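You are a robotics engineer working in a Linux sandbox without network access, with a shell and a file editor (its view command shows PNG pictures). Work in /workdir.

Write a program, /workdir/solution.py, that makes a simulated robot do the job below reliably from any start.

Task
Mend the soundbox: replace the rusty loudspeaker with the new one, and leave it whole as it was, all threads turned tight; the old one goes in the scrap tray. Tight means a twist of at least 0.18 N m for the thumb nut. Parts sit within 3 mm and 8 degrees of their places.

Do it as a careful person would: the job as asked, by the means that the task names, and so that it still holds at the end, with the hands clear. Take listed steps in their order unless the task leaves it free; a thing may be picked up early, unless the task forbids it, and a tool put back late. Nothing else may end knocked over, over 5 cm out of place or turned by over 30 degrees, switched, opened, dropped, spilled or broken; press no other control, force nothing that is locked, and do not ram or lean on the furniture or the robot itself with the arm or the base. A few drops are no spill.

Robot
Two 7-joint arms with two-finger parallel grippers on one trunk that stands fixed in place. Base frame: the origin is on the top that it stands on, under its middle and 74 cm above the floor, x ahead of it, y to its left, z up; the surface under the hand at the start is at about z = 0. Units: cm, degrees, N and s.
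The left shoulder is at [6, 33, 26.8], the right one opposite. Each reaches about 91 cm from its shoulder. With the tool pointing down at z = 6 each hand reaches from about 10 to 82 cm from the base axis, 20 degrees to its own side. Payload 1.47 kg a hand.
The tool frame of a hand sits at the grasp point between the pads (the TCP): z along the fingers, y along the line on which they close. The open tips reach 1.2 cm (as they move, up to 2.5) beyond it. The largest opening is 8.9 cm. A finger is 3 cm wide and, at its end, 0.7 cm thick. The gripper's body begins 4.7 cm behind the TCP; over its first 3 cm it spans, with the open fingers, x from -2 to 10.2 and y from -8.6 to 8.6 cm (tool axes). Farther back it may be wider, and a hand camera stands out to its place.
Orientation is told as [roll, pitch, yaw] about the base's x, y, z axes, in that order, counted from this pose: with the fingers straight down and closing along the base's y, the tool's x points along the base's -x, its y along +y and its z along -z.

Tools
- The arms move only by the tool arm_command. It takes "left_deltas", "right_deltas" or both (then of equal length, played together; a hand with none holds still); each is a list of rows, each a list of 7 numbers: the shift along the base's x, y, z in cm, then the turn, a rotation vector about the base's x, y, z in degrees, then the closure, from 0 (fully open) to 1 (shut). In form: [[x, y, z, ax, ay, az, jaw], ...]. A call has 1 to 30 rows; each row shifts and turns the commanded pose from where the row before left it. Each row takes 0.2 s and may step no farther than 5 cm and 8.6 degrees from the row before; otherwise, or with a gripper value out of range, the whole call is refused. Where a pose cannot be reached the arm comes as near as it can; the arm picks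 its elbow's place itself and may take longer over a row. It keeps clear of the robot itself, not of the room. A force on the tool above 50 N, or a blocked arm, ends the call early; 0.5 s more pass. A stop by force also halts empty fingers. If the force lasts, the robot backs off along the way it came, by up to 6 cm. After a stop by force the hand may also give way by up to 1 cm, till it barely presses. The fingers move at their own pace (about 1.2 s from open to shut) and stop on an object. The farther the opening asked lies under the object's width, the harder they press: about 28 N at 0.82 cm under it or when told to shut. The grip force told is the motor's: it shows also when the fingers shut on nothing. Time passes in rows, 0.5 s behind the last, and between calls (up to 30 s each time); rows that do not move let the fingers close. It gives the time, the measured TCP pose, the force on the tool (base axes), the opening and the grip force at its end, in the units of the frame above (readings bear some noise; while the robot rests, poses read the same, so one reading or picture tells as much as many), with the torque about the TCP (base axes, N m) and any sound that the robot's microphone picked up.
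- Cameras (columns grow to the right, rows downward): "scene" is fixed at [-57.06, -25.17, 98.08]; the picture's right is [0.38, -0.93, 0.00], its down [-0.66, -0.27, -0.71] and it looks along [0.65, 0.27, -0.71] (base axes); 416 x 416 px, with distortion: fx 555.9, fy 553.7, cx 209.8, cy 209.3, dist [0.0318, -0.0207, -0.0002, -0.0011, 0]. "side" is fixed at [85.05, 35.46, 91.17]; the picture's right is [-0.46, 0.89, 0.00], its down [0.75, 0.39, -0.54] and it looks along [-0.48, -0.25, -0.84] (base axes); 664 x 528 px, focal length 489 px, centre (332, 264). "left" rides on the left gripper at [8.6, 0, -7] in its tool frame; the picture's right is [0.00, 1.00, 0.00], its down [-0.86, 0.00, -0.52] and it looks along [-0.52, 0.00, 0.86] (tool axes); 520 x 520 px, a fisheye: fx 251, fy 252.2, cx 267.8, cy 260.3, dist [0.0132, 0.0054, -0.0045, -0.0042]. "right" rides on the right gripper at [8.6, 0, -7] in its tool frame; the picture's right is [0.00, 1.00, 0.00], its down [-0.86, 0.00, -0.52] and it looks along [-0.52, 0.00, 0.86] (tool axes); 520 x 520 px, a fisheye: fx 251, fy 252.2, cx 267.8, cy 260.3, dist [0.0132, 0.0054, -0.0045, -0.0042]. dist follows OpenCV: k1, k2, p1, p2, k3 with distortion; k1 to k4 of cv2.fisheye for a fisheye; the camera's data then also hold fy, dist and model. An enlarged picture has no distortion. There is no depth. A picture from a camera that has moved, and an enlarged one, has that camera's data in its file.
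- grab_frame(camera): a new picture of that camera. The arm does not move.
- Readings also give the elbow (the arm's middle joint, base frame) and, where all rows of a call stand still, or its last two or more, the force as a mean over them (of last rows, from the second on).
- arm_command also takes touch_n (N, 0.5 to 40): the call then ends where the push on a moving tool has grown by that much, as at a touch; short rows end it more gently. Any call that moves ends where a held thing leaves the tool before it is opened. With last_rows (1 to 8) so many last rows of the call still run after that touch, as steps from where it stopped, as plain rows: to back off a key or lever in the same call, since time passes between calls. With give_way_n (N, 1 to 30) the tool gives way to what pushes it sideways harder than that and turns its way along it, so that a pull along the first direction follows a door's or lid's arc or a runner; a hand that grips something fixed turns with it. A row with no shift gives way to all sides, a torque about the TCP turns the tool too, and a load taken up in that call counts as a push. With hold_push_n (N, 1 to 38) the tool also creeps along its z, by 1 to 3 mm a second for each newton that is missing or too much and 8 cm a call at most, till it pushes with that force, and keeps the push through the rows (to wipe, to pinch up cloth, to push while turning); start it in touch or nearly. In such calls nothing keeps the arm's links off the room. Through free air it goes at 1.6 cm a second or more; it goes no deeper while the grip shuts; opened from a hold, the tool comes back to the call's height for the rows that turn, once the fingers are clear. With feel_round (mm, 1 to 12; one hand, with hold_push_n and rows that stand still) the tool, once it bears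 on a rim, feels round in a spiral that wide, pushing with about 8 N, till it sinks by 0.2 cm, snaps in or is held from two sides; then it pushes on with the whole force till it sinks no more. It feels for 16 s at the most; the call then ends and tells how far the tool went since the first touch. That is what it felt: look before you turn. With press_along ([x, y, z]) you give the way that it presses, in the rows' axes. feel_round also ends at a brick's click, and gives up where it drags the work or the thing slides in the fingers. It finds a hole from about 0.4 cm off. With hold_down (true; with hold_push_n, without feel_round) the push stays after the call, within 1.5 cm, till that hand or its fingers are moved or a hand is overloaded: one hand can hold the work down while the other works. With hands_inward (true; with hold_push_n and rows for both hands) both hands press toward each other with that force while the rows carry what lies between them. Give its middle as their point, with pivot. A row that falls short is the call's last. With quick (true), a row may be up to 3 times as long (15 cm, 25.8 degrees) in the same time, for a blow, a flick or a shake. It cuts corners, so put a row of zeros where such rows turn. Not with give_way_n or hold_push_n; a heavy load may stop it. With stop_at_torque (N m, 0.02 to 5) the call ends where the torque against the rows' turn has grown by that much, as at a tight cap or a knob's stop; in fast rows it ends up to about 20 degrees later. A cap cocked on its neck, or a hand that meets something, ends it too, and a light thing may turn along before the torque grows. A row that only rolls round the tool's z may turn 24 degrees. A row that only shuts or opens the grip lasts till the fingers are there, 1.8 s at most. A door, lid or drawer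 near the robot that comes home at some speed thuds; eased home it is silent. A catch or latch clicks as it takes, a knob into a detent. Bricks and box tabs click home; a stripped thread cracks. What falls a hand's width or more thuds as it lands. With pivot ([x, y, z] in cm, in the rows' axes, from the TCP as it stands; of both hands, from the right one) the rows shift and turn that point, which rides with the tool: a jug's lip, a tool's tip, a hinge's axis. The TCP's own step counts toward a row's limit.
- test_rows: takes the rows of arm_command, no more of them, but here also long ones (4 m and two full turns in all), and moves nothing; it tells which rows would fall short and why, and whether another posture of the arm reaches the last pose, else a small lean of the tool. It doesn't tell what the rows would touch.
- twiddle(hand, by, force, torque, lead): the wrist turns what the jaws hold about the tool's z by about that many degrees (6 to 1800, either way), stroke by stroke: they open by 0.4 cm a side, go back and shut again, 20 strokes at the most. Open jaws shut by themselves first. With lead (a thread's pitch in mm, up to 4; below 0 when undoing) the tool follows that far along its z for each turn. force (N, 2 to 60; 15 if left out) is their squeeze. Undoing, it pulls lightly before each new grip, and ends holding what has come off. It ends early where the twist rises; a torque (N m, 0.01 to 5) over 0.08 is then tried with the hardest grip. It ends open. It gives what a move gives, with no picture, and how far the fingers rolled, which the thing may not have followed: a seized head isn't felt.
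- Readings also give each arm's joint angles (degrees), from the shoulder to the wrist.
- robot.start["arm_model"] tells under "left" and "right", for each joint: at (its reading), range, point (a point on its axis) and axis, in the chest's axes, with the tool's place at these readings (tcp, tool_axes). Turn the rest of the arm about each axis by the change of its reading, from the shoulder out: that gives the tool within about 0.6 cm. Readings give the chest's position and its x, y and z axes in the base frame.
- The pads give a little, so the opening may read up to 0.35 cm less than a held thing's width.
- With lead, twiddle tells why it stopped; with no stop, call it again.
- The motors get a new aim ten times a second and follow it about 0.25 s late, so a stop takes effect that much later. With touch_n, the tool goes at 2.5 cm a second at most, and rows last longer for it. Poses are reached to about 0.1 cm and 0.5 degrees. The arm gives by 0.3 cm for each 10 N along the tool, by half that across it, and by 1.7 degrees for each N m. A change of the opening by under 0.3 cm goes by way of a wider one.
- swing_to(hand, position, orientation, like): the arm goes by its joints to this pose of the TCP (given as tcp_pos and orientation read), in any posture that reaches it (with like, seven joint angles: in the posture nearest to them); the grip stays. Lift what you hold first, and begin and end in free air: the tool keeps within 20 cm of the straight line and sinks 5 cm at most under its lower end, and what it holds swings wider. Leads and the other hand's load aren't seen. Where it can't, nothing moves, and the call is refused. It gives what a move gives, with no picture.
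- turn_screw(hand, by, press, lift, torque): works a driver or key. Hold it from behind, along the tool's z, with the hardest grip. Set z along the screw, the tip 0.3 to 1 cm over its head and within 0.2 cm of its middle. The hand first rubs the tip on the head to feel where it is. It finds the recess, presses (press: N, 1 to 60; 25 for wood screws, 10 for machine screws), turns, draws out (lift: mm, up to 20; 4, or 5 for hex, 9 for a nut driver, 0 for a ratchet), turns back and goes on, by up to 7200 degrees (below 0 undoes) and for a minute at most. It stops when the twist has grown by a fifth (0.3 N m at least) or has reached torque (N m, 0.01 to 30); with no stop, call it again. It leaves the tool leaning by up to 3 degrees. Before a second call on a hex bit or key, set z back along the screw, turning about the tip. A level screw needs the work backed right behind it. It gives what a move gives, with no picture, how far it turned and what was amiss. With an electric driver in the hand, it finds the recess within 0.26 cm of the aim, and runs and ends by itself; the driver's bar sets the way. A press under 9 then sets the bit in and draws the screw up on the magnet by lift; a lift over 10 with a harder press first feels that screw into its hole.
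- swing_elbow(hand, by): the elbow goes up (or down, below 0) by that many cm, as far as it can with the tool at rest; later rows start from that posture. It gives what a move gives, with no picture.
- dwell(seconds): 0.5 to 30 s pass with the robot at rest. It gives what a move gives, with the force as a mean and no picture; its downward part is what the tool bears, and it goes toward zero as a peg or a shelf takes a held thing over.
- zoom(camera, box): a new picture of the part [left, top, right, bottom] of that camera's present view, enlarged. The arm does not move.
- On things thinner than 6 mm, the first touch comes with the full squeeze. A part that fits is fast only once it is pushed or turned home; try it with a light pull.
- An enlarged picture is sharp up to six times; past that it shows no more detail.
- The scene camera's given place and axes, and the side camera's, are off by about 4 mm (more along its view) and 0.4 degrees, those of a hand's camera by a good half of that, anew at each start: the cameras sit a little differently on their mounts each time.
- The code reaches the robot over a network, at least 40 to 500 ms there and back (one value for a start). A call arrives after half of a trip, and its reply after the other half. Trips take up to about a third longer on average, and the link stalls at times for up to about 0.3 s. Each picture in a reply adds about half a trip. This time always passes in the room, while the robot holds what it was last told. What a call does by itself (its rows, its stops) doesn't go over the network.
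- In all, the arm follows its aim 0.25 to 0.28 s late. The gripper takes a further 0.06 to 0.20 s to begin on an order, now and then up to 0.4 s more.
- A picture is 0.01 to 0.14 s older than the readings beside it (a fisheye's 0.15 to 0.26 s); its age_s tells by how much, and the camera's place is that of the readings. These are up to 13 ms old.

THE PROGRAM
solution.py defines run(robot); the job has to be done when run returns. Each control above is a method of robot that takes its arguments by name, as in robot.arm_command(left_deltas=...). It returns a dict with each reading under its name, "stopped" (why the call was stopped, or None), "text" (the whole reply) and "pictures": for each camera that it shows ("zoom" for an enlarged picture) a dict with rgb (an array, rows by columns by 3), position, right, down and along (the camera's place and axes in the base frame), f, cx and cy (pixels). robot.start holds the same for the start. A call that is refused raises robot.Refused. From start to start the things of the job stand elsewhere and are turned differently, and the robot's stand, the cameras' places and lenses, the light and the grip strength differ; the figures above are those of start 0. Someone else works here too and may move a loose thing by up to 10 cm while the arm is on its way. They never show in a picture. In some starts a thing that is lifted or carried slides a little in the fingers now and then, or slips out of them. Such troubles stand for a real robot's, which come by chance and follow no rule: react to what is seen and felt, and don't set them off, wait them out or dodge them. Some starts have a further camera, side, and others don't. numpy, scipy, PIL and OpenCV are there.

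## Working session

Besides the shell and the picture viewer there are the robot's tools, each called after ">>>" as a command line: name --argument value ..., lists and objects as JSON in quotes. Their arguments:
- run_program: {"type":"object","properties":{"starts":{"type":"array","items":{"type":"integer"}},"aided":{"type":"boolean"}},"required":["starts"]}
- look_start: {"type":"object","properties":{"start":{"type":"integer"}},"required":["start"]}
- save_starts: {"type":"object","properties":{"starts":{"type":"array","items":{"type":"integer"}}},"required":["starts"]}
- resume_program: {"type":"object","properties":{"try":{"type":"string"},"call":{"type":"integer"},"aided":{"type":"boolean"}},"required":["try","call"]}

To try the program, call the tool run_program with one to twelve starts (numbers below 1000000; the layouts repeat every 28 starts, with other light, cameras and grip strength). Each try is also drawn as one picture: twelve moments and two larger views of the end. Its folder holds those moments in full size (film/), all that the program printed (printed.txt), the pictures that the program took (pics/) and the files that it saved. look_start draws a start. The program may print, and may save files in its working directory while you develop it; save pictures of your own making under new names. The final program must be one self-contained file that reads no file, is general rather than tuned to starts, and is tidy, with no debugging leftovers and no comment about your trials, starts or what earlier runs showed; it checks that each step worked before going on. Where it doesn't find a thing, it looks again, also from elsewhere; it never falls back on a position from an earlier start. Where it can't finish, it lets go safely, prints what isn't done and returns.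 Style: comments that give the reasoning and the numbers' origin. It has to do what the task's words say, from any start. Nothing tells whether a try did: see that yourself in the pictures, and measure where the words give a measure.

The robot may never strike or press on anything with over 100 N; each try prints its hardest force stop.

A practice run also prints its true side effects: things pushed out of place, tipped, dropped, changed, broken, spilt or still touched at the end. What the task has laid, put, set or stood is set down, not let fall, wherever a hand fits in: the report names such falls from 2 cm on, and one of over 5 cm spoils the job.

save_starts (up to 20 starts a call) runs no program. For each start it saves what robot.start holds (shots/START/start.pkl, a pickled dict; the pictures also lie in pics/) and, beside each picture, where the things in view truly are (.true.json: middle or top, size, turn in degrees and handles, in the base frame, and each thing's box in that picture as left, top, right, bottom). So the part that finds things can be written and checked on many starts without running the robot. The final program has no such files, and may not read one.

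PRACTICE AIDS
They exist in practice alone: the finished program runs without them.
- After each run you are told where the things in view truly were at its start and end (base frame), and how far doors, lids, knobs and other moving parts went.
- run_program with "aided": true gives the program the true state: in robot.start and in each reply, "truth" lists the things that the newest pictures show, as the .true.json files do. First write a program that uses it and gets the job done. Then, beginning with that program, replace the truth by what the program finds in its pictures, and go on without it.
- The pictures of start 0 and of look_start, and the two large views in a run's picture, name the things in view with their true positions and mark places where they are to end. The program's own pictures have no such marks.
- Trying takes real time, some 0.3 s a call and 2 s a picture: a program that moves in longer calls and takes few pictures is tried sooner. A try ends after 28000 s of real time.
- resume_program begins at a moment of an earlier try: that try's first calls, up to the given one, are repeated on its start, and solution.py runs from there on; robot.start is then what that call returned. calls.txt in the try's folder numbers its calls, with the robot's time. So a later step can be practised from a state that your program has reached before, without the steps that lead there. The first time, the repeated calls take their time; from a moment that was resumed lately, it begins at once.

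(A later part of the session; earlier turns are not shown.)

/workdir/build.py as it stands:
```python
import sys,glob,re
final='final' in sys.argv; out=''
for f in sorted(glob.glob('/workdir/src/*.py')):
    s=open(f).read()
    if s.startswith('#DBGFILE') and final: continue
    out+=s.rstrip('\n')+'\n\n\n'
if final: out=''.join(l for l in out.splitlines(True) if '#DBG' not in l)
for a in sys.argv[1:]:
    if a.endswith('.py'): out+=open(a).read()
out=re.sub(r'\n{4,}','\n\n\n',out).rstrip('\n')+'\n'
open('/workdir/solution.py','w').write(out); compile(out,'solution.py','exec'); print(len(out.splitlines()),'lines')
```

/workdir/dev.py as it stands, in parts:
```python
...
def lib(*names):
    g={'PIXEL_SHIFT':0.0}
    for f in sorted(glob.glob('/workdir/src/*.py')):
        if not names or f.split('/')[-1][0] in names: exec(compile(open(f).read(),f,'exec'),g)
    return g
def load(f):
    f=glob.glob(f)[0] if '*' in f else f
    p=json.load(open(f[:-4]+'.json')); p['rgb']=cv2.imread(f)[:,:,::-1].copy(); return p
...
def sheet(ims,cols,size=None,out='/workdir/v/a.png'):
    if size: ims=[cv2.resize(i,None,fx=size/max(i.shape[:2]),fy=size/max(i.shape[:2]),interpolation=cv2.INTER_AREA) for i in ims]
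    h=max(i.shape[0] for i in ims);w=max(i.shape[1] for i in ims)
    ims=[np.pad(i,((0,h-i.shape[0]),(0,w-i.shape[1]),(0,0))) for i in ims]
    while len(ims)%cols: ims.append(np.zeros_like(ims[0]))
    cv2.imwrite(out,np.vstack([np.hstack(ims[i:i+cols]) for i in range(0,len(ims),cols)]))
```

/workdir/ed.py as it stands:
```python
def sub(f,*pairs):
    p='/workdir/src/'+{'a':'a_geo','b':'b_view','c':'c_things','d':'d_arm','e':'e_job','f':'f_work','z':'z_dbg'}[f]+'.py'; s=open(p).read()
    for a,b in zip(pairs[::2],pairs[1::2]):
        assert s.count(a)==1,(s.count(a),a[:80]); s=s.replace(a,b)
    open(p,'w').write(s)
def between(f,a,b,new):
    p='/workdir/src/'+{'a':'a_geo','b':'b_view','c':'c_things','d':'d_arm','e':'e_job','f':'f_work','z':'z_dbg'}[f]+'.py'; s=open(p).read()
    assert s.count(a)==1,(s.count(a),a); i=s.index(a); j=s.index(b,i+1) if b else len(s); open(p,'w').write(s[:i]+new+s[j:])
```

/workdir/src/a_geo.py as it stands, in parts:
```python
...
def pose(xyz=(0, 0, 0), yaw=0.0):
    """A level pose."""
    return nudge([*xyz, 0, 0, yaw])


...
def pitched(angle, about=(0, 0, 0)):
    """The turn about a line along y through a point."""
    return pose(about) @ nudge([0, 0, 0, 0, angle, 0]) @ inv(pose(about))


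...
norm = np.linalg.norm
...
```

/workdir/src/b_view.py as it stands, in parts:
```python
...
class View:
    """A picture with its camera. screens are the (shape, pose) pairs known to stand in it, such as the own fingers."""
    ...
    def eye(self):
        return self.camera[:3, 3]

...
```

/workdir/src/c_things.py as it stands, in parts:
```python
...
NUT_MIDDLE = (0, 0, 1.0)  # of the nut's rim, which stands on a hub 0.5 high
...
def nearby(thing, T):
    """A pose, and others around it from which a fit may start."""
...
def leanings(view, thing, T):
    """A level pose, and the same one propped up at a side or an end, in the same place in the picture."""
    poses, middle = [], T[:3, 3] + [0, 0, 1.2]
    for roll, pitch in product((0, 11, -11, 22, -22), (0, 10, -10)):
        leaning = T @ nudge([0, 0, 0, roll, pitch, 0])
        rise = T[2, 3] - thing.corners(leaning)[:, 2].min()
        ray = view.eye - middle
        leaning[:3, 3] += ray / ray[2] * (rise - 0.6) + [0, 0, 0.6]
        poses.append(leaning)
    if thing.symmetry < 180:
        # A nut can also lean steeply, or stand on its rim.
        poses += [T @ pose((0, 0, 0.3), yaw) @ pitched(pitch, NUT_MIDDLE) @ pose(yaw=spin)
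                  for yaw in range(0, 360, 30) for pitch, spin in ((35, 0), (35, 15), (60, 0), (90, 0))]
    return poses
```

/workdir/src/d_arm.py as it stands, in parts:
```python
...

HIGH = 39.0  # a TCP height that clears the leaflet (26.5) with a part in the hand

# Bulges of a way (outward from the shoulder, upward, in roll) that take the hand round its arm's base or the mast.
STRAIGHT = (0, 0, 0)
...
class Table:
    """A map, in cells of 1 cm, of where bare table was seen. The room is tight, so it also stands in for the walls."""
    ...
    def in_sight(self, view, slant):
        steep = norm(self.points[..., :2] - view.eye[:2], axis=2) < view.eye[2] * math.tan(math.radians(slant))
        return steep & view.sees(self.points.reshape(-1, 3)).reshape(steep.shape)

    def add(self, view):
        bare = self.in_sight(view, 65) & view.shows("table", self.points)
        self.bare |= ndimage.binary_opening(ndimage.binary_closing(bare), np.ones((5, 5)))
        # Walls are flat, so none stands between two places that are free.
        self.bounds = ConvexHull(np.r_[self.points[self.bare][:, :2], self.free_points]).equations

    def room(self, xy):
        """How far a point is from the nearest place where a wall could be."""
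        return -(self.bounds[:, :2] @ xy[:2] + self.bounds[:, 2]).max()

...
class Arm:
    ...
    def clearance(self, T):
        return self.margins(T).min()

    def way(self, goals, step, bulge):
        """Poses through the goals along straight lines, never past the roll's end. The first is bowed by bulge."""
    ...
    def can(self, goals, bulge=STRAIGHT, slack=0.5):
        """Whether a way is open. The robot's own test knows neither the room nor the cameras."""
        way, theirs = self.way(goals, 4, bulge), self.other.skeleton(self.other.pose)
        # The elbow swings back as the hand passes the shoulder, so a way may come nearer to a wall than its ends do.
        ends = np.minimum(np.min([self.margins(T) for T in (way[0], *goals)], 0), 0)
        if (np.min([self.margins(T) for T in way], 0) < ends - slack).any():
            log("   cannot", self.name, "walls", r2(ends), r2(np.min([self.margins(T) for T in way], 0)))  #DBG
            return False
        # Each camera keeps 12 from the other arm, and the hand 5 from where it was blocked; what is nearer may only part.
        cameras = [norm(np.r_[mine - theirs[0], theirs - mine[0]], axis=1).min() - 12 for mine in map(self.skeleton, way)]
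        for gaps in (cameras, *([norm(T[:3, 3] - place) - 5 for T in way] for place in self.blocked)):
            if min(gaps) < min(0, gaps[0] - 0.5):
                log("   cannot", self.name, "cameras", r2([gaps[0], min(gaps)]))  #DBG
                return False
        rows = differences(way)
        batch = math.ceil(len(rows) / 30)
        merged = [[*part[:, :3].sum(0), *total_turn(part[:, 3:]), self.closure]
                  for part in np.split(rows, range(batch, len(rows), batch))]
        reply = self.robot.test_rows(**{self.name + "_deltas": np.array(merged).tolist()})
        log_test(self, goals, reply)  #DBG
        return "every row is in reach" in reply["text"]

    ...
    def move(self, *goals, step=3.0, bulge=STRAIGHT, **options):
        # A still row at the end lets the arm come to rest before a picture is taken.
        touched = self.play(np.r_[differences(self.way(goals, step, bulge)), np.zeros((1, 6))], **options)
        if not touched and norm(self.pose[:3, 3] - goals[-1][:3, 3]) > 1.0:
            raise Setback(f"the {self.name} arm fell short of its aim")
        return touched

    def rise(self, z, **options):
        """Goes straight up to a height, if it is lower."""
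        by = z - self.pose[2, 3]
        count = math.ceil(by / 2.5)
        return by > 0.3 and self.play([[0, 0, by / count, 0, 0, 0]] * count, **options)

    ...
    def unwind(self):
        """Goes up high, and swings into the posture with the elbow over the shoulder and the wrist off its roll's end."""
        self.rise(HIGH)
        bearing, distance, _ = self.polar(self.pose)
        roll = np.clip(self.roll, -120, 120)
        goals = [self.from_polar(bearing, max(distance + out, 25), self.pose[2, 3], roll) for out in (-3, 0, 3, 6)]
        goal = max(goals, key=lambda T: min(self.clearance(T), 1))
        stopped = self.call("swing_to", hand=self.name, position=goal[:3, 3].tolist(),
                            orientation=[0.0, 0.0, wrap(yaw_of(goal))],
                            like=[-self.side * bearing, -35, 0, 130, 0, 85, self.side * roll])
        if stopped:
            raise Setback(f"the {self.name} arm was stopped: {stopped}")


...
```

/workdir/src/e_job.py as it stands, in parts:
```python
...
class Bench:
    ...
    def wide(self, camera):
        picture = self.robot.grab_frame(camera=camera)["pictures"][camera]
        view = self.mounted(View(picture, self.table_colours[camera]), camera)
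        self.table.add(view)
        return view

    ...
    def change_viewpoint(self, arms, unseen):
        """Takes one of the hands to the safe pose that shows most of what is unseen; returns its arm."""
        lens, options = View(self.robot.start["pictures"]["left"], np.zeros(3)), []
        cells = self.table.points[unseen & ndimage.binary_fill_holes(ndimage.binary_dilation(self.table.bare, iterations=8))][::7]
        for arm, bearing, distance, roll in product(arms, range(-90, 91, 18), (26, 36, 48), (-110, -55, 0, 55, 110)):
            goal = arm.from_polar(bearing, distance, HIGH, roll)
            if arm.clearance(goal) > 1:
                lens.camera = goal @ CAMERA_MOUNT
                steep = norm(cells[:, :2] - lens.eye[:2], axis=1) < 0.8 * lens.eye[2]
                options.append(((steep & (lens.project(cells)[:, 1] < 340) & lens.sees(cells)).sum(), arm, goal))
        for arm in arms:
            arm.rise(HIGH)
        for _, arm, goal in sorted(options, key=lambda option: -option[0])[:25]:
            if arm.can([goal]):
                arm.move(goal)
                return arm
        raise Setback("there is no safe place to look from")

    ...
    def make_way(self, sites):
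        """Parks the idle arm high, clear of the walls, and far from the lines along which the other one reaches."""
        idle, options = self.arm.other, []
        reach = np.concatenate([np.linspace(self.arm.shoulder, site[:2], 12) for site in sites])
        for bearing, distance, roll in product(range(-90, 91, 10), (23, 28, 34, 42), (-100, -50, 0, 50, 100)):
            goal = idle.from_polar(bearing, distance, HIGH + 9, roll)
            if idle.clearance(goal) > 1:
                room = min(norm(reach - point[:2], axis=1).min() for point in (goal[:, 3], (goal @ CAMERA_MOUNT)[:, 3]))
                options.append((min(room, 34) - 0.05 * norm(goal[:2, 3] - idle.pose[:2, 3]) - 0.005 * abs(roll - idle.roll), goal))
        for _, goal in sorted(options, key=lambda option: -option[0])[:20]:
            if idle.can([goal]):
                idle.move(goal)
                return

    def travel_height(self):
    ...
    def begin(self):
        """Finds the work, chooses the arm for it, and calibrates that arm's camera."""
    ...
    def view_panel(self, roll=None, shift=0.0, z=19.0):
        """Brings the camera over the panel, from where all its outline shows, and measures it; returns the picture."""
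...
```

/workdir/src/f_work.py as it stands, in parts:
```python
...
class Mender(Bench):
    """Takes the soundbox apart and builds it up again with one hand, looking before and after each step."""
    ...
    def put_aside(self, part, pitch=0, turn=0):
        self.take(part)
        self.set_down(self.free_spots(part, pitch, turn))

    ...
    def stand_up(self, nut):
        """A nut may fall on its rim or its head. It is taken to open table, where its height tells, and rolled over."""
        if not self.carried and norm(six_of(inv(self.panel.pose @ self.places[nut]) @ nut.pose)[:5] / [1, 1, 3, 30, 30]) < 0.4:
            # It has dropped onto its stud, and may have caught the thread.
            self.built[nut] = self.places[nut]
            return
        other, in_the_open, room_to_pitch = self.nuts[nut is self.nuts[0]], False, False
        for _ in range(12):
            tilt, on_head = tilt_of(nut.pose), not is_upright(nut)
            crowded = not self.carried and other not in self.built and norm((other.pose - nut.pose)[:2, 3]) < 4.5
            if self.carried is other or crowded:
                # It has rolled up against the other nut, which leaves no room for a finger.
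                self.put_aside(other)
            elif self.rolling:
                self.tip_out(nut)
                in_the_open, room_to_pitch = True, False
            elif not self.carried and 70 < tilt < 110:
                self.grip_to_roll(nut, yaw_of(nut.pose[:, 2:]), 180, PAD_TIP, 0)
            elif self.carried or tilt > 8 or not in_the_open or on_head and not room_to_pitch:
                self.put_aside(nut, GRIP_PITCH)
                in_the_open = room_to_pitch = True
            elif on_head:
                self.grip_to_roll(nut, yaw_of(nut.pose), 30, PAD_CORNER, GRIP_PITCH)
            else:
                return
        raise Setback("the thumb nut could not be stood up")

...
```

```bash
cd /workdir && cat > /tmp/e4.py <<'EOF'
import sys,re; sys.path.insert(0,'/workdir')
from ed import *
sub('c','''                  for yaw in range(0, 360, 30) for pitch, spin in ((35, 0), (35, 15), (60, 0), (90, 0))]
''','''                  for yaw in range(0, 360, 30) for pitch, spin in ((35, 0), (35, 15), (60, 0))]
        poses += [start @ pose((0, 0, 0.3), yaw) @ pitched(90, NUT_MIDDLE) for start in nearby(thing, T)[::2] for yaw in range(0, 360, 20)]
''')
sub('d','''    def rise(self, z, **options):
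''','''    def try_move(self, goal):
        """Goes to a pose high over the table, if need be in a bow round the shoulder. Returns whether a way was open."""
        for bulge in (STRAIGHT, (8, 0, 0), (16, 0, 0)):
            if self.can([goal], bulge):
                self.move(goal, bulge=bulge)
                return True
        return False

    def rise(self, z, **options):
''')
sub('e','''            if arm.can([goal]):
                arm.move(goal)
                return arm
''','''            if arm.try_move(goal):
                return arm
''','''            if idle.can([goal]):
                idle.move(goal)
                return
''','''            if idle.try_move(goal):
                return
''')
sub('f','''                self.put_aside(other)
''','''                self.put_aside(other)
                self.find([nut], [self.arm])
''')
EOF
python3 /tmp/e4.py; cat > run_begin.py <<'EOF'

# ---- practice only: the first step, and then a forced tour of viewpoints with both arms
def run(robot):
    b = Mender(robot)
    unwinds = []
    _find = b.find
    def find(things, arms):
        _find(things, arms)
        if len(things) == 3:
            unseen = norm(b.table.points[..., :2] - (25, 0), axis=2) < 60
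            for k in range(TOUR):
                arm = b.change_viewpoint([arms[k % 2]], unseen)
                unseen &= ~b.table.in_sight(b.wide(arm.name), 40)
    b.find = find
    b.calibrate = lambda: b.view_panel()
    try:
        b.begin()
    except Setback as e:
        print("SETBACK", e)
TOUR = 6
EOF
python3 build.py run_begin.py
```

```text
1706 lines
```

>>> run_program --starts '[180,188,12,20,5,11,14,18]' --aided true

```text
start 180: the program ran to its end; ended at 49 s after 40 calls; force stops 0; side effects: none; picture: runs/053_start180/film.png
truly, at the start (base frame, cm): speaker panel middle [19.3, -13.2, 4.5], turned -54.0 degrees; new loudspeaker middle [25.6, 21.3, 2.8], turned -110.0 degrees; rear cover middle [19.3, -13.2, 5.7], turned -54.0 degrees; thumb nut middle [15.8, -8.4, 8.0], turned -54.0 degrees; thumb nut middle [22.8, -17.9, 8.0], turned -54.0 degrees; pod scrap top [25.1, -47.2, 0.4], turned -109.0 degrees; leaflet middle [50.9, -8.2, 13.3], turned -95.0 degrees; scrap tray middle [25.1, -47.2, 1.5], turned -109.0 degrees; spares board middle [22.0, 16.0, 0.8], turned -117.0 degrees
truly, at the end (base frame, cm): speaker panel middle [19.3, -13.2, 4.5], turned -54.0 degrees; new loudspeaker middle [25.6, 21.3, 2.8], turned -110.0 degrees; rear cover middle [19.3, -13.2, 5.7], turned -54.0 degrees; thumb nut middle [15.8, -8.4, 8.0], turned -54.0 degrees; thumb nut middle [22.8, -17.9, 8.0], turned -54.0 degrees; pod scrap top [25.1, -47.2, 0.4], turned -109.0 degrees; leaflet middle [50.9, -8.2, 13.3], turned -95.0 degrees; scrap tray middle [25.1, -47.2, 1.5], turned -109.0 degrees; spares board middle [22.0, 16.0, 0.8], turned -117.0 degrees

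start 188: the program ran to its end; ended at 45 s after 47 calls; force stops 0; side effects: none; picture: runs/053_start188/film.png
truly, at the start (base frame, cm): speaker panel middle [15.4, -11.9, 4.5], turned -94.0 degrees; new loudspeaker middle [15.7, 19.6, 2.5], turned -169.0 degrees; rear cover middle [15.4, -11.9, 5.7], turned -94.0 degrees; thumb nut middle [15.8, -6.0, 8.0], turned -94.0 degrees; thumb nut middle [15.0, -17.8, 8.0], turned -94.0 degrees; pod scrap top [22.0, -47.4, 0.4], turned -60.0 degrees; leaflet middle [39.5, -3.7, 13.3], turned -84.0 degrees; scrap tray middle [22.0, -47.4, 1.5], turned -60.0 degrees
truly, at the end (base frame, cm): speaker panel middle [15.4, -11.9, 4.5], turned -94.0 degrees; new loudspeaker middle [15.7, 19.6, 2.5], turned -169.0 degrees; rear cover middle [15.4, -11.9, 5.7], turned -94.0 degrees; thumb nut middle [15.8, -6.0, 8.0], turned -94.0 degrees; thumb nut middle [15.0, -17.8, 8.0], turned -94.0 degrees; pod scrap top [22.0, -47.4, 0.4], turned -60.0 degrees; leaflet middle [39.5, -3.7, 13.3], turned -84.0 degrees; scrap tray middle [22.0, -47.4, 1.5], turned -60.0 degrees
SETBACK the left arm was stopped: stopped in row 28 (left hand): the arm was blocked (forearm on something outside); the commanded pose is now the measured one

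start 12: the program ran to its end; ended at 54 s after 45 calls; force stops 0; side effects: none; picture: runs/053_start12/film.png
truly, at the start (base frame, cm): speaker panel middle [19.3, -13.2, 4.5], turned -54.0 degrees; new loudspeaker middle [25.6, 21.3, 2.8], turned -110.0 degrees; rear cover middle [19.3, -13.2, 5.7], turned -54.0 degrees; thumb nut middle [15.8, -8.4, 8.0], turned -54.0 degrees; thumb nut middle [22.8, -17.9, 8.0], turned -54.0 degrees; pod scrap top [25.1, -47.2, 0.4], turned -109.0 degrees; leaflet middle [50.9, -8.2, 13.3], turned -94.0 degrees; scrap tray middle [25.1, -47.2, 1.5], turned -109.0 degrees; spares board middle [22.0, 16.0, 0.8], turned -117.0 degrees
truly, at the end (base frame, cm): speaker panel middle [19.3, -13.2, 4.5], turned -54.0 degrees; new loudspeaker middle [25.6, 21.3, 2.8], turned -110.0 degrees; rear cover middle [19.3, -13.2, 5.7], turned -54.0 degrees; thumb nut middle [15.8, -8.4, 8.0], turned -54.0 degrees; thumb nut middle [22.8, -17.9, 8.0], turned -54.0 degrees; pod scrap top [25.1, -47.2, 0.4], turned -109.0 degrees; leaflet middle [50.9, -8.2, 13.3], turned -94.0 degrees; scrap tray middle [25.1, -47.2, 1.5], turned -109.0 degrees; spares board middle [22.0, 16.0, 0.8], turned -117.0 degrees

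start 20: the program ran to its end; ended at 24 s after 51 calls; force stops 0; side effects: none; picture: runs/053_start20/film.png
truly, at the start (base frame, cm): speaker panel middle [15.4, -11.9, 4.5], turned -94.0 degrees; new loudspeaker middle [15.7, 19.6, 2.5], turned -169.0 degrees; rear cover middle [15.4, -11.9, 5.7], turned -94.0 degrees; thumb nut middle [15.8, -6.0, 8.0], turned -94.0 degrees; thumb nut middle [15.0, -17.8, 8.0], turned -94.0 degrees; pod scrap top [22.0, -47.4, 0.4], turned -60.0 degrees; leaflet middle [39.5, -3.7, 13.3], turned -84.0 degrees; scrap tray middle [22.0, -47.4, 1.5], turned -60.0 degrees; spares board middle [11.9, 12.6, 0.8], turned -104.0 degrees
truly, at the end (base frame, cm): speaker panel middle [15.4, -11.9, 4.5], turned -94.0 degrees; new loudspeaker middle [15.7, 19.6, 2.5], turned -169.0 degrees; rear cover middle [15.4, -11.9, 5.7], turned -94.0 degrees; thumb nut middle [15.8, -6.0, 8.0], turned -94.0 degrees; thumb nut middle [15.0, -17.8, 8.0], turned -94.0 degrees; pod scrap top [22.0, -47.4, 0.4], turned -60.0 degrees; leaflet middle [39.5, -3.7, 13.3], turned -84.0 degrees; scrap tray middle [22.0, -47.4, 1.5], turned -60.0 degrees
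SETBACK there is no safe place to look from

start 5: the program ran to its end; ended at 32 s after 26 calls; force stops 0; side effects: none; picture: runs/053_start5/film.png
truly, at the start (base frame, cm): speaker panel middle [24.7, 20.2, 4.5], turned -153.0 degrees; new loudspeaker middle [50.4, 26.2, 1.6], turned 65.0 degrees; rear cover middle [24.7, 20.2, 5.7], turned -153.0 degrees; thumb nut middle [29.9, 22.8, 8.0], turned -153.0 degrees; thumb nut middle [19.4, 17.5, 8.0], turned -153.0 degrees; pod scrap top [11.9, -9.7, 0.4], turned -134.0 degrees; leaflet middle [52.7, 2.9, 13.3], turned -129.0 degrees; spares board middle [46.1, 37.9, 0.8], turned -130.0 degrees; scrap tray middle [11.9, -9.7, 1.5], turned -134.0 degrees
truly, at the end (base frame, cm): speaker panel middle [24.7, 20.2, 4.5], turned -153.0 degrees; new loudspeaker middle [50.4, 26.2, 1.6], turned 65.0 degrees; rear cover middle [24.7, 20.2, 5.7], turned -153.0 degrees; thumb nut middle [29.9, 22.8, 8.0], turned -153.0 degrees; thumb nut middle [19.4, 17.5, 8.0], turned -153.0 degrees; pod scrap top [11.9, -9.7, 0.4], turned -134.0 degrees; scrap tray middle [11.9, -9.7, 1.5], turned -134.0 degrees; leaflet middle [52.7, 2.9, 13.3], turned -129.0 degrees
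SETBACK there is no safe place to look from

start 11: the program ran to its end; ended at 79 s after 43 calls; force stops 0; side effects: none; picture: runs/053_start11/film.png
truly, at the start (base frame, cm): speaker panel middle [22.2, 20.2, 4.5], turned -166.0 degrees; new loudspeaker middle [46.2, 43.4, 3.2], turned -171.0 degrees; rear cover middle [22.2, 20.2, 5.7], turned -166.0 degrees; thumb nut middle [27.9, 21.6, 8.0], turned -166.0 degrees; thumb nut middle [16.5, 18.7, 8.0], turned -166.0 degrees; pod scrap top [10.1, -10.0, 0.4], turned -137.0 degrees; leaflet middle [50.6, 6.6, 13.3], turned -131.0 degrees; spares board middle [42.7, 42.1, 0.8], turned -146.0 degrees
truly, at the end (base frame, cm): speaker panel middle [22.2, 20.2, 4.5], turned -166.0 degrees; new loudspeaker middle [46.2, 43.4, 3.2], turned -171.0 degrees; rear cover middle [22.2, 20.2, 5.7], turned -166.0 degrees; thumb nut middle [27.9, 21.6, 8.0], turned -166.0 degrees; thumb nut middle [16.5, 18.7, 8.0], turned -166.0 degrees; pod scrap top [10.1, -10.0, 0.4], turned -137.0 degrees; scrap tray middle [10.1, -10.0, 1.5], turned -137.0 degrees; leaflet middle [50.6, 6.6, 13.3], turned -131.0 degrees; spares board middle [42.7, 42.1, 0.8], turned -146.0 degrees

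start 14: the program ran to its end; ended at 19 s after 14 calls; force stops 0; side effects: none; picture: runs/053_start14/film.png
truly, at the start (base frame, cm): speaker panel middle [21.3, 18.9, 4.5], turned -158.0 degrees; new loudspeaker middle [50.2, 29.5, 2.1], turned -156.0 degrees; rear cover middle [21.3, 18.9, 5.7], turned -158.0 degrees; thumb nut middle [26.7, 21.1, 8.0], turned -158.0 degrees; thumb nut middle [15.8, 16.6, 8.0], turned -158.0 degrees; pod scrap top [12.0, -13.2, 0.4], turned -155.0 degrees; leaflet middle [48.7, 3.7, 13.3], turned -136.0 degrees; spares board middle [45.1, 37.7, 0.8], turned -105.0 degrees
truly, at the end (base frame, cm): speaker panel middle [21.3, 18.9, 4.5], turned -158.0 degrees; new loudspeaker middle [50.2, 29.5, 2.1], turned -156.0 degrees; rear cover middle [21.3, 18.9, 5.7], turned -158.0 degrees; thumb nut middle [26.7, 21.1, 8.0], turned -158.0 degrees; thumb nut middle [15.8, 16.6, 8.0], turned -158.0 degrees; pod scrap top [12.0, -13.2, 0.4], turned -155.0 degrees; leaflet middle [48.7, 3.7, 13.3], turned -136.0 degrees; scrap tray middle [12.0, -13.2, 1.5], turned -155.0 degrees
SETBACK there is no safe place to look from

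start 18: the program ran to its end; ended at 44 s after 36 calls; force stops 0; side effects: none; picture: runs/053_start18/film.png
truly, at the start (base frame, cm): speaker panel middle [16.0, -10.3, 4.5], turned -89.0 degrees; new loudspeaker middle [21.4, 15.6, 2.6], turned -91.0 degrees; rear cover middle [16.0, -10.3, 5.7], turned -89.0 degrees; thumb nut middle [15.9, -4.4, 8.0], turned -89.0 degrees; thumb nut middle [16.1, -16.2, 8.0], turned -89.0 degrees; pod scrap top [37.3, -35.2, 0.4], turned -109.0 degrees; leaflet middle [47.8, 6.0, 13.3], turned -96.0 degrees; scrap tray middle [37.3, -35.2, 1.5], turned -109.0 degrees
truly, at the end (base frame, cm): speaker panel middle [16.0, -10.3, 4.5], turned -89.0 degrees; new loudspeaker middle [21.4, 15.6, 2.6], turned -91.0 degrees; rear cover middle [16.0, -10.3, 5.7], turned -89.0 degrees; thumb nut middle [15.9, -4.4, 8.0], turned -89.0 degrees; thumb nut middle [16.1, -16.2, 8.0], turned -89.0 degrees; pod scrap top [37.3, -35.2, 0.4], turned -109.0 degrees; scrap tray middle [37.3, -35.2, 1.5], turned -109.0 degrees; leaflet middle [47.8, 6.0, 13.3], turned -96.0 degrees; spares board middle [20.1, 24.5, 0.8], turned -110.0 degrees
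```

```bash
cd /workdir && grep -v -E "cannot|fit" runs/053_start188/log.txt | cut -c1-300 | sed 's/F \[[^]]*\] gap [0-9.]*//' ; for s in 20 5 14; do echo == $s; grep -v -E "cannot|fit" runs/053_start$s/log.txt | cut -c1-120 | sed 's/F \[[^]]*\] gap [0-9.]*//' | tail -3; tail -75 runs/053_start$s/log.txt | grep cannot | awk '{print $2,($3=="walls"||$3=="cameras")?$3:"robot"}' | sort | uniq -c;  tail -40 runs/053_start$s/log.txt | grep -E "cannot" | cut -c1-200 | awk 'NR%9==0'; done
```

```text
2 l arm 2  [46.15 -3.36 38.86] [0.0, 0.0, 0.0]  e 1 j 8 -136  
3 l swi 0  [43.88 -1.29 38.82] [0.0, -0.1, 17.8]  e 0 j 7 -119  
4 r arm 2  [34.67 -53.88 38.92] [0.0, 0.0, 0.0]  e 3 j 12 139  
6 r swi 0  [32.18 -52.10 38.94] [-0.1, -0.1, 24.1]  e 1 j 5 117  
16 l arm 10  [20.75 -12.83 39.19] [-0.1, 0.0, 53.2]  e 0 j 22 -54  
33 r arm 30  [30.96 -42.25 38.91] [0.4, 0.0, -116.9]  e -11 j -20 -65  
35 r arm 5  [30.87 -41.08 38.99] [0.2, -0.2, -87.9]  e -13 j -23 -88  
43 l arm 30  [37.55 23.90 38.70] [-0.1, 0.1, -111.8]  e 1 j -4 87 stopped in row 28 (left hand): the arm was blocked (forearm on something outside); the commanded pose is now t ['the left forearm leant on something, up to 82 N', 'hardest press of base, trunk or arm so far: 
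44 l arm 3  [39.78 18.00 38.81] [-0.3, 0.2, -134.2]  e 0 j -3 71  ['hardest press of base, trunk or arm so far: 77 N']
== 20
5 r arm 6  [43.35 -47.26 39.11] [0.0, 0.0, -0.1]  e 7 j 41 147  
7 r swi 0  [40.54 -46.20 39.08] [-0.1, 0.0, 39.1]  e 1 j 7 118  
18 l arm 8  [20.70 -12.80 39.23] [0.0, -0.1, 53.1]  e 0 j 18 -54  
     38 right cameras
     28 right robot
      9 right walls
   cannot right [6.00 3.00 39.00] 110 right hand would fall short: row 13, 14, 15, 16, 17, 18, 19, 20, 21, 22, 23 (row 13: the arm would meet the other arm; short by 2.4 cm and 11.0 degrees; no clear 
   cannot right cameras [7.84 -3.08]
   cannot right cameras [7.84 -4.22]
   cannot right cameras [7.84 -4.89]
== 5
21 r arm 27  [44.77 -4.78 38.90] [-0.1, -0.1, 160.7]  e 0 j 0 55  
26 l arm 23  [6.00 -14.98 39.02] [0.2, -0.3, 35.2]  e 1 j 50 -53  
31 r arm 11  [20.83 12.65 39.03] [0.1, 0.0, -163.0]  e -7 j 90 68  
     64 left cameras
      3 left robot
      8 left walls
   cannot left cameras [3.15 -10.07]
   cannot left cameras [3.15 -10.49]
   cannot left cameras [3.15 -4.74]
   cannot left cameras [3.15 -8.78]
== 14
6 r swi 0  [43.92 -1.22 38.90] [0.0, 0.0, -20.2]  e 0 j 9 -119  
15 l arm 25  [5.81 -15.10 38.98] [0.0, 0.2, -159.6]  e -8 j 89 96  
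19 r arm 16  [34.23 5.83 39.03] [0.1, -0.2, -126.1]  e 0 j 14 0  
     50 left cameras
     25 left walls
   cannot left cameras [2.11 -9.74]
   cannot left walls [0.00 0.00 0.00 0.00 0.00] [25.03 14.08 18.72 14.05 -1.63]
   cannot left walls [0.00 0.00 0.00 0.00 0.00] [22.26 16.85 12.07 14.05 -1.63]
   cannot left cameras [2.11 -8.95]
```

```bash
cd /workdir && cat > t_wall.py <<'EOF'
from dev import *
globals().update(lib('a','b','c','d'))
ims=[]
for run,pts in (('053_start188',[(-2.5,36.4)]),('050_start180',[(-0.4,37.3)]),('053_start20',[(-2.5,36.4)]),('053_start12',[(-0.4,37.3)])):
    fs=[f for f in sorted(glob.glob(f'runs/{run}/pics/*.png')) if 'zoom' not in f]
    V=[(f,View(load(f))) for f in fs]; col={f.split('_')[-1]:v.table_colour for f,v in V if '000_' in f}
    free=[(-25,45),(-25,-45)]+[v.eye[:2] for f,v in V if '000_' in f]
    t=Table(free)
    for f,v in V:
        v.table_colour=col[f.split('_')[-1]]; t.add(v)
    P=t.points[t.bare]
    print(run,'eyes',np.round(free[2:]).tolist(),'room',[round(t.room(np.array(p)),1) for p in pts],'max y by x',[(x,int(P[abs(P[:,0]-x)<2,1].max(initial=0))) for x in (-10,0,10,20,30,40)])
    im=np.zeros((*t.bare.shape,3),'u1'); im[t.bare]=(90,160,90); im[(t.points[...,:2]@t.bounds[:,:2].T+t.bounds[:,2]<0).all(2)&~t.bare]=(90,90,90)
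    ims.append(cv2.resize(im[::-1,::-1],None,fx=2.2,fy=2.2,interpolation=0))
    ims.append(cv2.resize(V[[('side' in f) for f,v in V].index(True) if any('side' in f for f,v in V) else 2][1].rgb[:,:,::-1].astype('u1'),(396,300)))
sheet(ims,4)
EOF
python3 t_wall.py
```

```text
053_start188 eyes [[38.0, -3.0], [26.0, -54.0], [39.0, -93.0], [-20.0, 31.0]] room [np.float64(11.2)] max y by x [(-10, 47), (0, 32), (10, 48), (20, 48), (30, 48), (40, 48)]
050_start180 eyes [[30.0, -7.0], [27.0, -53.0], [34.0, -86.0], [-3.0, -18.0]] room [np.float64(9.7)] max y by x [(-10, 46), (0, 31), (10, 48), (20, 48), (30, 48), (40, 48)]
053_start20 eyes [[30.0, -5.0], [35.0, -47.0], [-29.0, 21.0], [-26.0, -16.0]] room [np.float64(11.6)] max y by x [(-10, 48), (0, 44), (10, 48), (20, 48), (30, 48), (40, 48)]
053_start12 eyes [[38.0, -1.0], [29.0, -52.0], [32.0, -89.0], [-1.0, -6.0]] room [np.float64(10.7)] max y by x [(-10, 44), (0, 48), (10, 48), (20, 48), (30, 48), (40, 48)]
```

View /workdir/v/a.png

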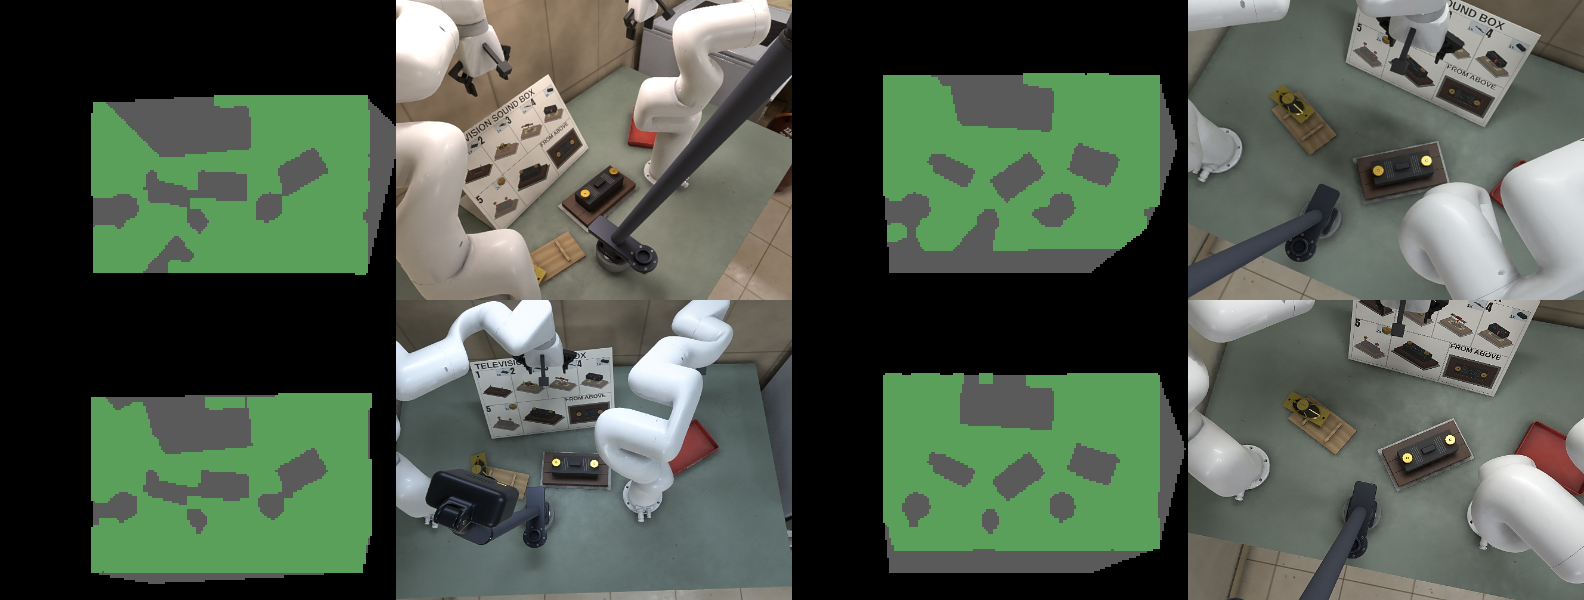

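```bash
cd /workdir && cat > /tmp/e5.py <<'EOF'
import sys,re; sys.path.insert(0,'/workdir')
from ed import *
sub('d','''HIGH = 39.0  # a TCP height that clears the leaflet (26.5) with a part in the hand
''','''HIGH = 39.0  # a TCP height that clears the leaflet (26.5) with a part in the hand
LEEWAY = 2.5  # to the walls: the map is good to 1 cm, and the elbow strays from its plane by as much again
''',
'for T in (way[0], *goals)], 0), 0)','for T in (way[0], *goals)], 0), LEEWAY)',
'min(self.clearance(T), 1))','min(self.clearance(T), LEEWAY))')
sub('e','            if arm.clearance(goal) > 1:','            if arm.clearance(goal) > LEEWAY:',
'''            if idle.clearance(goal) > 1:
''','''            if idle.clearance(goal) > LEEWAY:
''','key=lambda option: -option[0])[:25]:','key=lambda option: -option[0])[:80]:',
'key=lambda option: -option[0])[:20]:','key=lambda option: -option[0])[:40]:')
EOF
python3 /tmp/e5.py; python3 build.py run_begin.py; sed -i 's/^TOUR = 6/TOUR = 6/' run_begin.py
```

```text
1707 lines
```

>>> run_program --starts '[188,20,48,68,14]' --aided true

```text
start 188: the program crashed; ended at 77 s after 104 calls; force stops 0; side effects: none; picture: runs/054_start188/film.png
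truly, at the start (base frame, cm): speaker panel middle [15.4, -11.9, 4.5], turned -94.0 degrees; new loudspeaker middle [15.7, 19.6, 2.5], turned -169.0 degrees; rear cover middle [15.4, -11.9, 5.7], turned -94.0 degrees; thumb nut middle [15.8, -6.0, 8.0], turned -94.0 degrees; thumb nut middle [15.0, -17.8, 8.0], turned -94.0 degrees; pod scrap top [22.0, -47.4, 0.4], turned -60.0 degrees; leaflet middle [39.5, -3.7, 13.3], turned -84.0 degrees; scrap tray middle [22.0, -47.4, 1.5], turned -60.0 degrees
truly, at the end (base frame, cm): speaker panel middle [15.4, -11.9, 4.5], turned -94.0 degrees; new loudspeaker middle [15.7, 19.6, 2.5], turned -169.0 degrees; rear cover middle [15.4, -11.9, 5.7], turned -94.0 degrees; thumb nut middle [15.8, -6.0, 8.0], turned -94.0 degrees; thumb nut middle [15.0, -17.8, 8.0], turned -94.0 degrees; pod scrap top [22.0, -47.4, 0.4], turned -60.0 degrees; leaflet middle [39.5, -3.7, 13.3], turned -84.0 degrees; spares board middle [11.9, 12.6, 0.8], turned -104.0 degrees
Traceback (most recent call last):
  File "solution.py", line 1704, in run
    b.begin()
    ~~~~~~~^^
  File "solution.py", line 1061, in begin
    self.calibrate()
    ~~~~~~~~~~~~~~^^
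  File "solution.py", line 1702, in <lambda>
    b.calibrate = lambda: b.view_panel()
                          ~~~~~~~~~~~~^^
  File "solution.py", line 1071, in view_panel
    self.go([[T @ pose((x, y, 0))] for T in poses for x, y in ((4, shift), (0, 0))])
    ~~~~~~~^^^^^^^^^^^^^^^^^^^^^^^^^^^^^^^^^^^^^^^^^^^^^^^^^^^^^^^^^^^^^^^^^^^^^^^^^
  File "solution.py", line 1031, in go
    remedy()
    ~~~~~~^^
  File "solution.py", line 769, in unwind
    stopped = self.call("swing_to", hand=self.name, position=goal[:3, 3].tolist(),
  File "solution.py", line 604, in call
    reply = getattr(self.robot, control)(**arguments)
Refused: it found no way there; nothing moved

start 20: the program crashed; ended at 60 s after 98 calls; force stops 0; side effects: none; picture: runs/054_start20/film.png
truly, at the start (base frame, cm): speaker panel middle [15.4, -11.9, 4.5], turned -94.0 degrees; new loudspeaker middle [15.7, 19.6, 2.5], turned -169.0 degrees; rear cover middle [15.4, -11.9, 5.7], turned -94.0 degrees; thumb nut middle [15.8, -6.0, 8.0], turned -94.0 degrees; thumb nut middle [15.0, -17.8, 8.0], turned -94.0 degrees; pod scrap top [22.0, -47.4, 0.4], turned -60.0 degrees; leaflet middle [39.5, -3.7, 13.3], turned -84.0 degrees; scrap tray middle [22.0, -47.4, 1.5], turned -60.0 degrees; spares board middle [11.9, 12.6, 0.8], turned -104.0 degrees
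truly, at the end (base frame, cm): speaker panel middle [15.4, -11.9, 4.5], turned -94.0 degrees; new loudspeaker middle [15.7, 19.6, 2.5], turned -169.0 degrees; rear cover middle [15.4, -11.9, 5.7], turned -94.0 degrees; thumb nut middle [15.8, -6.0, 8.0], turned -94.0 degrees; thumb nut middle [15.0, -17.8, 8.0], turned -94.0 degrees; pod scrap top [22.0, -47.4, 0.4], turned -60.0 degrees; leaflet middle [39.5, -3.7, 13.3], turned -84.0 degrees; spares board middle [11.9, 12.6, 0.8], turned -104.0 degrees
Traceback (most recent call last):
  File "solution.py", line 1704, in run
    b.begin()
    ~~~~~~~^^
  File "solution.py", line 1061, in begin
    self.calibrate()
    ~~~~~~~~~~~~~~^^
  File "solution.py", line 1702, in <lambda>
    b.calibrate = lambda: b.view_panel()
                          ~~~~~~~~~~~~^^
  File "solution.py", line 1071, in view_panel
    self.go([[T @ pose((x, y, 0))] for T in poses for x, y in ((4, shift), (0, 0))])
    ~~~~~~~^^^^^^^^^^^^^^^^^^^^^^^^^^^^^^^^^^^^^^^^^^^^^^^^^^^^^^^^^^^^^^^^^^^^^^^^^
  File "solution.py", line 1031, in go
    remedy()
    ~~~~~~^^
  File "solution.py", line 769, in unwind
    stopped = self.call("swing_to", hand=self.name, position=goal[:3, 3].tolist(),
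  File "solution.py", line 604, in call
    reply = getattr(self.robot, control)(**arguments)
Refused: it found no way there; nothing moved

start 48: the program crashed; ended at 44 s after 94 calls; force stops 0; side effects: none; picture: runs/054_start48/film.png
truly, at the start (base frame, cm): speaker panel middle [15.4, -11.9, 4.5], turned -94.0 degrees; new loudspeaker middle [15.7, 19.6, 2.5], turned -169.0 degrees; rear cover middle [15.4, -11.9, 5.7], turned -94.0 degrees; thumb nut middle [15.8, -6.0, 8.0], turned -94.0 degrees; thumb nut middle [15.0, -17.8, 8.0], turned -94.0 degrees; pod scrap top [22.0, -47.4, 0.4], turned -60.0 degrees; leaflet middle [39.5, -3.7, 13.3], turned -84.0 degrees; scrap tray middle [22.0, -47.4, 1.5], turned -60.0 degrees; spares board middle [11.9, 12.6, 0.8], turned -104.0 degrees
truly, at the end (base frame, cm): speaker panel middle [15.4, -11.9, 4.5], turned -94.0 degrees; new loudspeaker middle [15.7, 19.6, 2.5], turned -169.0 degrees; rear cover middle [15.4, -11.9, 5.7], turned -94.0 degrees; thumb nut middle [15.8, -6.0, 8.0], turned -94.0 degrees; thumb nut middle [15.0, -17.8, 8.0], turned -94.0 degrees; pod scrap top [22.0, -47.4, 0.4], turned -60.0 degrees; leaflet middle [39.5, -3.7, 13.3], turned -84.0 degrees; spares board middle [11.9, 12.6, 0.8], turned -104.0 degrees
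Traceback (most recent call last):
  File "solution.py", line 1704, in run
    b.begin()
    ~~~~~~~^^
  File "solution.py", line 1061, in begin
    self.calibrate()
    ~~~~~~~~~~~~~~^^
  File "solution.py", line 1702, in <lambda>
    b.calibrate = lambda: b.view_panel()
                          ~~~~~~~~~~~~^^
  File "solution.py", line 1071, in view_panel
    self.go([[T @ pose((x, y, 0))] for T in poses for x, y in ((4, shift), (0, 0))])
    ~~~~~~~^^^^^^^^^^^^^^^^^^^^^^^^^^^^^^^^^^^^^^^^^^^^^^^^^^^^^^^^^^^^^^^^^^^^^^^^^
  File "solution.py", line 1031, in go
    remedy()
    ~~~~~~^^
  File "solution.py", line 769, in unwind
    stopped = self.call("swing_to", hand=self.name, position=goal[:3, 3].tolist(),
  File "solution.py", line 604, in call
    reply = getattr(self.robot, control)(**arguments)
Refused: it found no way there; nothing moved

start 68: the program ran to its end; ended at 55 s after 41 calls; force stops 0; side effects: none; picture: runs/054_start68/film.png
truly, at the start (base frame, cm): speaker panel middle [19.3, -13.2, 4.5], turned -54.0 degrees; new loudspeaker middle [25.6, 21.3, 2.8], turned -110.0 degrees; rear cover middle [19.3, -13.2, 5.7], turned -54.0 degrees; thumb nut middle [15.8, -8.4, 8.0], turned -54.0 degrees; thumb nut middle [22.8, -17.9, 8.0], turned -54.0 degrees; pod scrap top [25.1, -47.2, 0.4], turned -109.0 degrees; leaflet middle [50.9, -8.2, 13.3], turned -95.0 degrees; scrap tray middle [25.1, -47.2, 1.5], turned -109.0 degrees; spares board middle [22.0, 16.0, 0.8], turned -117.0 degrees
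truly, at the end (base frame, cm): speaker panel middle [19.3, -13.2, 4.5], turned -54.0 degrees; new loudspeaker middle [25.6, 21.3, 2.8], turned -110.0 degrees; rear cover middle [19.3, -13.2, 5.7], turned -54.0 degrees; thumb nut middle [15.8, -8.4, 8.0], turned -54.0 degrees; thumb nut middle [22.8, -17.9, 8.0], turned -54.0 degrees; pod scrap top [25.1, -47.2, 0.4], turned -109.0 degrees; leaflet middle [50.9, -8.2, 13.3], turned -95.0 degrees; scrap tray middle [25.1, -47.2, 1.5], turned -109.0 degrees; spares board middle [22.0, 16.0, 0.8], turned -117.0 degrees

start 14: the program ran to its end; ended at 72 s after 33 calls; force stops 0; side effects: none; picture: runs/054_start14/film.png
truly, at the start (base frame, cm): speaker panel middle [21.3, 18.9, 4.5], turned -158.0 degrees; new loudspeaker middle [50.2, 29.5, 2.1], turned -156.0 degrees; rear cover middle [21.3, 18.9, 5.7], turned -158.0 degrees; thumb nut middle [26.7, 21.1, 8.0], turned -158.0 degrees; thumb nut middle [15.8, 16.6, 8.0], turned -158.0 degrees; pod scrap top [12.0, -13.2, 0.4], turned -155.0 degrees; leaflet middle [48.7, 3.7, 13.3], turned -136.0 degrees; spares board middle [45.1, 37.7, 0.8], turned -105.0 degrees
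truly, at the end (base frame, cm): speaker panel middle [21.3, 18.9, 4.5], turned -158.0 degrees; new loudspeaker middle [50.2, 29.5, 2.1], turned -156.0 degrees; rear cover middle [21.3, 18.9, 5.7], turned -158.0 degrees; thumb nut middle [26.7, 21.1, 8.0], turned -158.0 degrees; thumb nut middle [15.8, 16.6, 8.0], turned -158.0 degrees; pod scrap top [12.0, -13.2, 0.4], turned -155.0 degrees; leaflet middle [48.7, 3.7, 13.3], turned -136.0 degrees; scrap tray middle [12.0, -13.2, 1.5], turned -155.0 degrees; spares board middle [45.1, 37.7, 0.8], turned -105.0 degrees
```

```bash
cd /workdir && for s in 188 20 48; do echo == $s; cut -c1-200 runs/054_start$s/log.txt | grep -v fit | sed 's/F \[[^]]*\] gap [0-9.]*//' | awk '/cannot/{k=$2" "(($3=="walls"||$3=="cameras")?$3:"robot"); c[k]++; next} {for(k in c) printf "   (%s x%d)",k,c[k]; if(length(c))print ""; delete c; print} END{for(k in c) printf "   (%s x%d)",k,c[k]; print ""}' | tail -n +5; done; grep "cannot left" runs/054_start48/log.txt | tail -120 | awk 'NR%14==0' | cut -c1-220
```

```text
== 188
   (left robot x6)
16 l arm 10  [20.70 -12.85 39.09] [0.0, -0.2, 53.0]  e 0 j 22 -54  
   (right robot x18)   (right walls x26)   (right cameras x25)
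31 r arm 30  [30.97 -42.19 38.98] [0.5, 0.1, -117.1]  e -11 j -20 -65  
33 r arm 5  [30.88 -41.08 39.00] [0.3, 0.2, -87.9]  e -13 j -23 -88  
37 l arm 11  [6.15 -14.82 38.96] [-0.2, 0.1, -20.2]  e 0 j 31 -110  
   (right robot x3)   (right walls x4)   (right cameras x3)
46 r arm 20  [20.84 12.66 39.00] [-0.2, -0.1, -108.1]  e -7 j -90 13  
   (left robot x2)   (left walls x25)
50 l arm 9  [5.93 -15.07 38.94] [0.1, 0.1, 35.2]  e 1 j 32 -54  
   (right robot x8)   (right cameras x13)
57 r arm 9  [20.82 12.69 38.81] [0.2, 0.1, -52.7]  e -9 j -86 -39  
   (left cameras x52)   (left walls x44)
60 l arm 5  [6.01 -8.83 48.07] [-0.2, 0.0, 39.8]  e -1 j 30 -52  
   (left cameras x51)   (right robot x4)   (left walls x45)   (right cameras x4)
64 l arm 2  [6.00 -9.03 47.98] [0.4, -0.1, 40.3]  e -1 j 30 -52  
   (right robot x30)   (right cameras x42)
== 20
   (left robot x6)
18 l arm 8  [20.72 -12.75 39.26] [0.0, 0.2, 53.0]  e 0 j 18 -54  
   (right robot x26)   (right walls x22)   (right cameras x33)
31 r arm 30  [31.28 -41.44 39.08] [0.2, 0.0, -102.3]  e -12 j -21 -77  
32 r arm 3  [30.67 -41.08 39.03] [0.3, 0.0, -88.2]  e -13 j -22 -88  
   (left walls x27)
36 l arm 11  [6.10 -14.90 38.83] [0.0, -0.1, -20.1]  e 0 j 29 -110  
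   (right robot x1)   (right walls x2)   (right cameras x3)
43 r arm 20  [20.71 12.59 39.05] [-0.2, -0.4, -108.0]  e -7 j -90 13  
   (left robot x2)   (left walls x25)
46 l arm 9  [6.01 -15.03 38.89] [0.0, -0.2, 35.0]  e 0 j 29 -54  
   (right robot x4)   (right cameras x11)
50 r arm 9  [20.94 12.70 39.00] [0.0, 0.1, -52.8]  e -8 j -87 -40  
   (left cameras x54)   (left walls x45)
53 l arm 5  [6.20 -8.95 48.06] [0.0, 0.4, 40.0]  e -1 j 27 -52  
   (left cameras x54)   (right robot x4)   (left walls x45)   (right cameras x4)
56 l arm 2  [5.99 -9.06 47.93] [0.1, -0.2, 40.0]  e -1 j 28 -52  
   (right robot x17)   (right cameras x55)
== 48
   (left cameras x3)   (left robot x9)
13 l arm 8  [20.70 -12.85 39.10] [0.0, -0.2, 53.2]  e 0 j 19 -54  
   (right robot x23)   (right walls x29)   (right cameras x26)
22 r arm 30  [30.62 -41.23 39.06] [0.0, 0.4, -103.1]  e -20 j -31 -60  
23 r arm 3  [30.73 -41.05 39.02] [0.0, 0.5, -88.2]  e -21 j -32 -72  
   (left walls x12)
26 l arm 11  [6.04 -14.82 39.02] [0.3, 0.1, -19.9]  e 0 j 30 -109  
   (right robot x4)   (right walls x3)   (right cameras x3)
33 r arm 20  [20.80 12.57 39.13] [0.0, 0.1, -108.0]  e -7 j -88 13  
   (left robot x2)   (left walls x25)
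36 l arm 9  [6.08 -14.99 38.93] [-0.2, -0.1, 35.1]  e 0 j 30 -54  
   (right robot x5)   (right cameras x13)
38 r arm 9  [20.79 12.58 39.26] [0.0, 0.1, -105.5]  e -7 j -88 11  
   (left cameras x52)   (left walls x44)
40 l arm 5  [5.99 -8.72 48.23] [-0.1, 0.0, 40.0]  e -1 j 28 -52  
   (left cameras x51)   (right robot x2)   (left walls x45)   (right cameras x6)
42 l arm 2  [6.00 -9.05 47.98] [0.0, -0.1, 40.0]  e -1 j 29 -52  
   (right robot x14)   (right cameras x58)
   cannot left cameras [3.26 -4.10]
   cannot left walls [2.50 2.50 2.50 2.50 2.50] [12.00 5.50 3.40 5.50 -5.45]
   cannot left walls [2.50 2.50 2.50 2.50 2.50] [13.12 7.46 4.41 5.50 1.18]
   cannot left walls [2.50 2.50 2.50 2.50 2.50] [14.54 7.46 4.41 5.50 -3.87]
   cannot left cameras [0.40 -6.25]
   cannot left cameras [0.40 -7.90]
   cannot left cameras [0.40 -8.05]
   cannot left cameras [0.40 -8.75]
```

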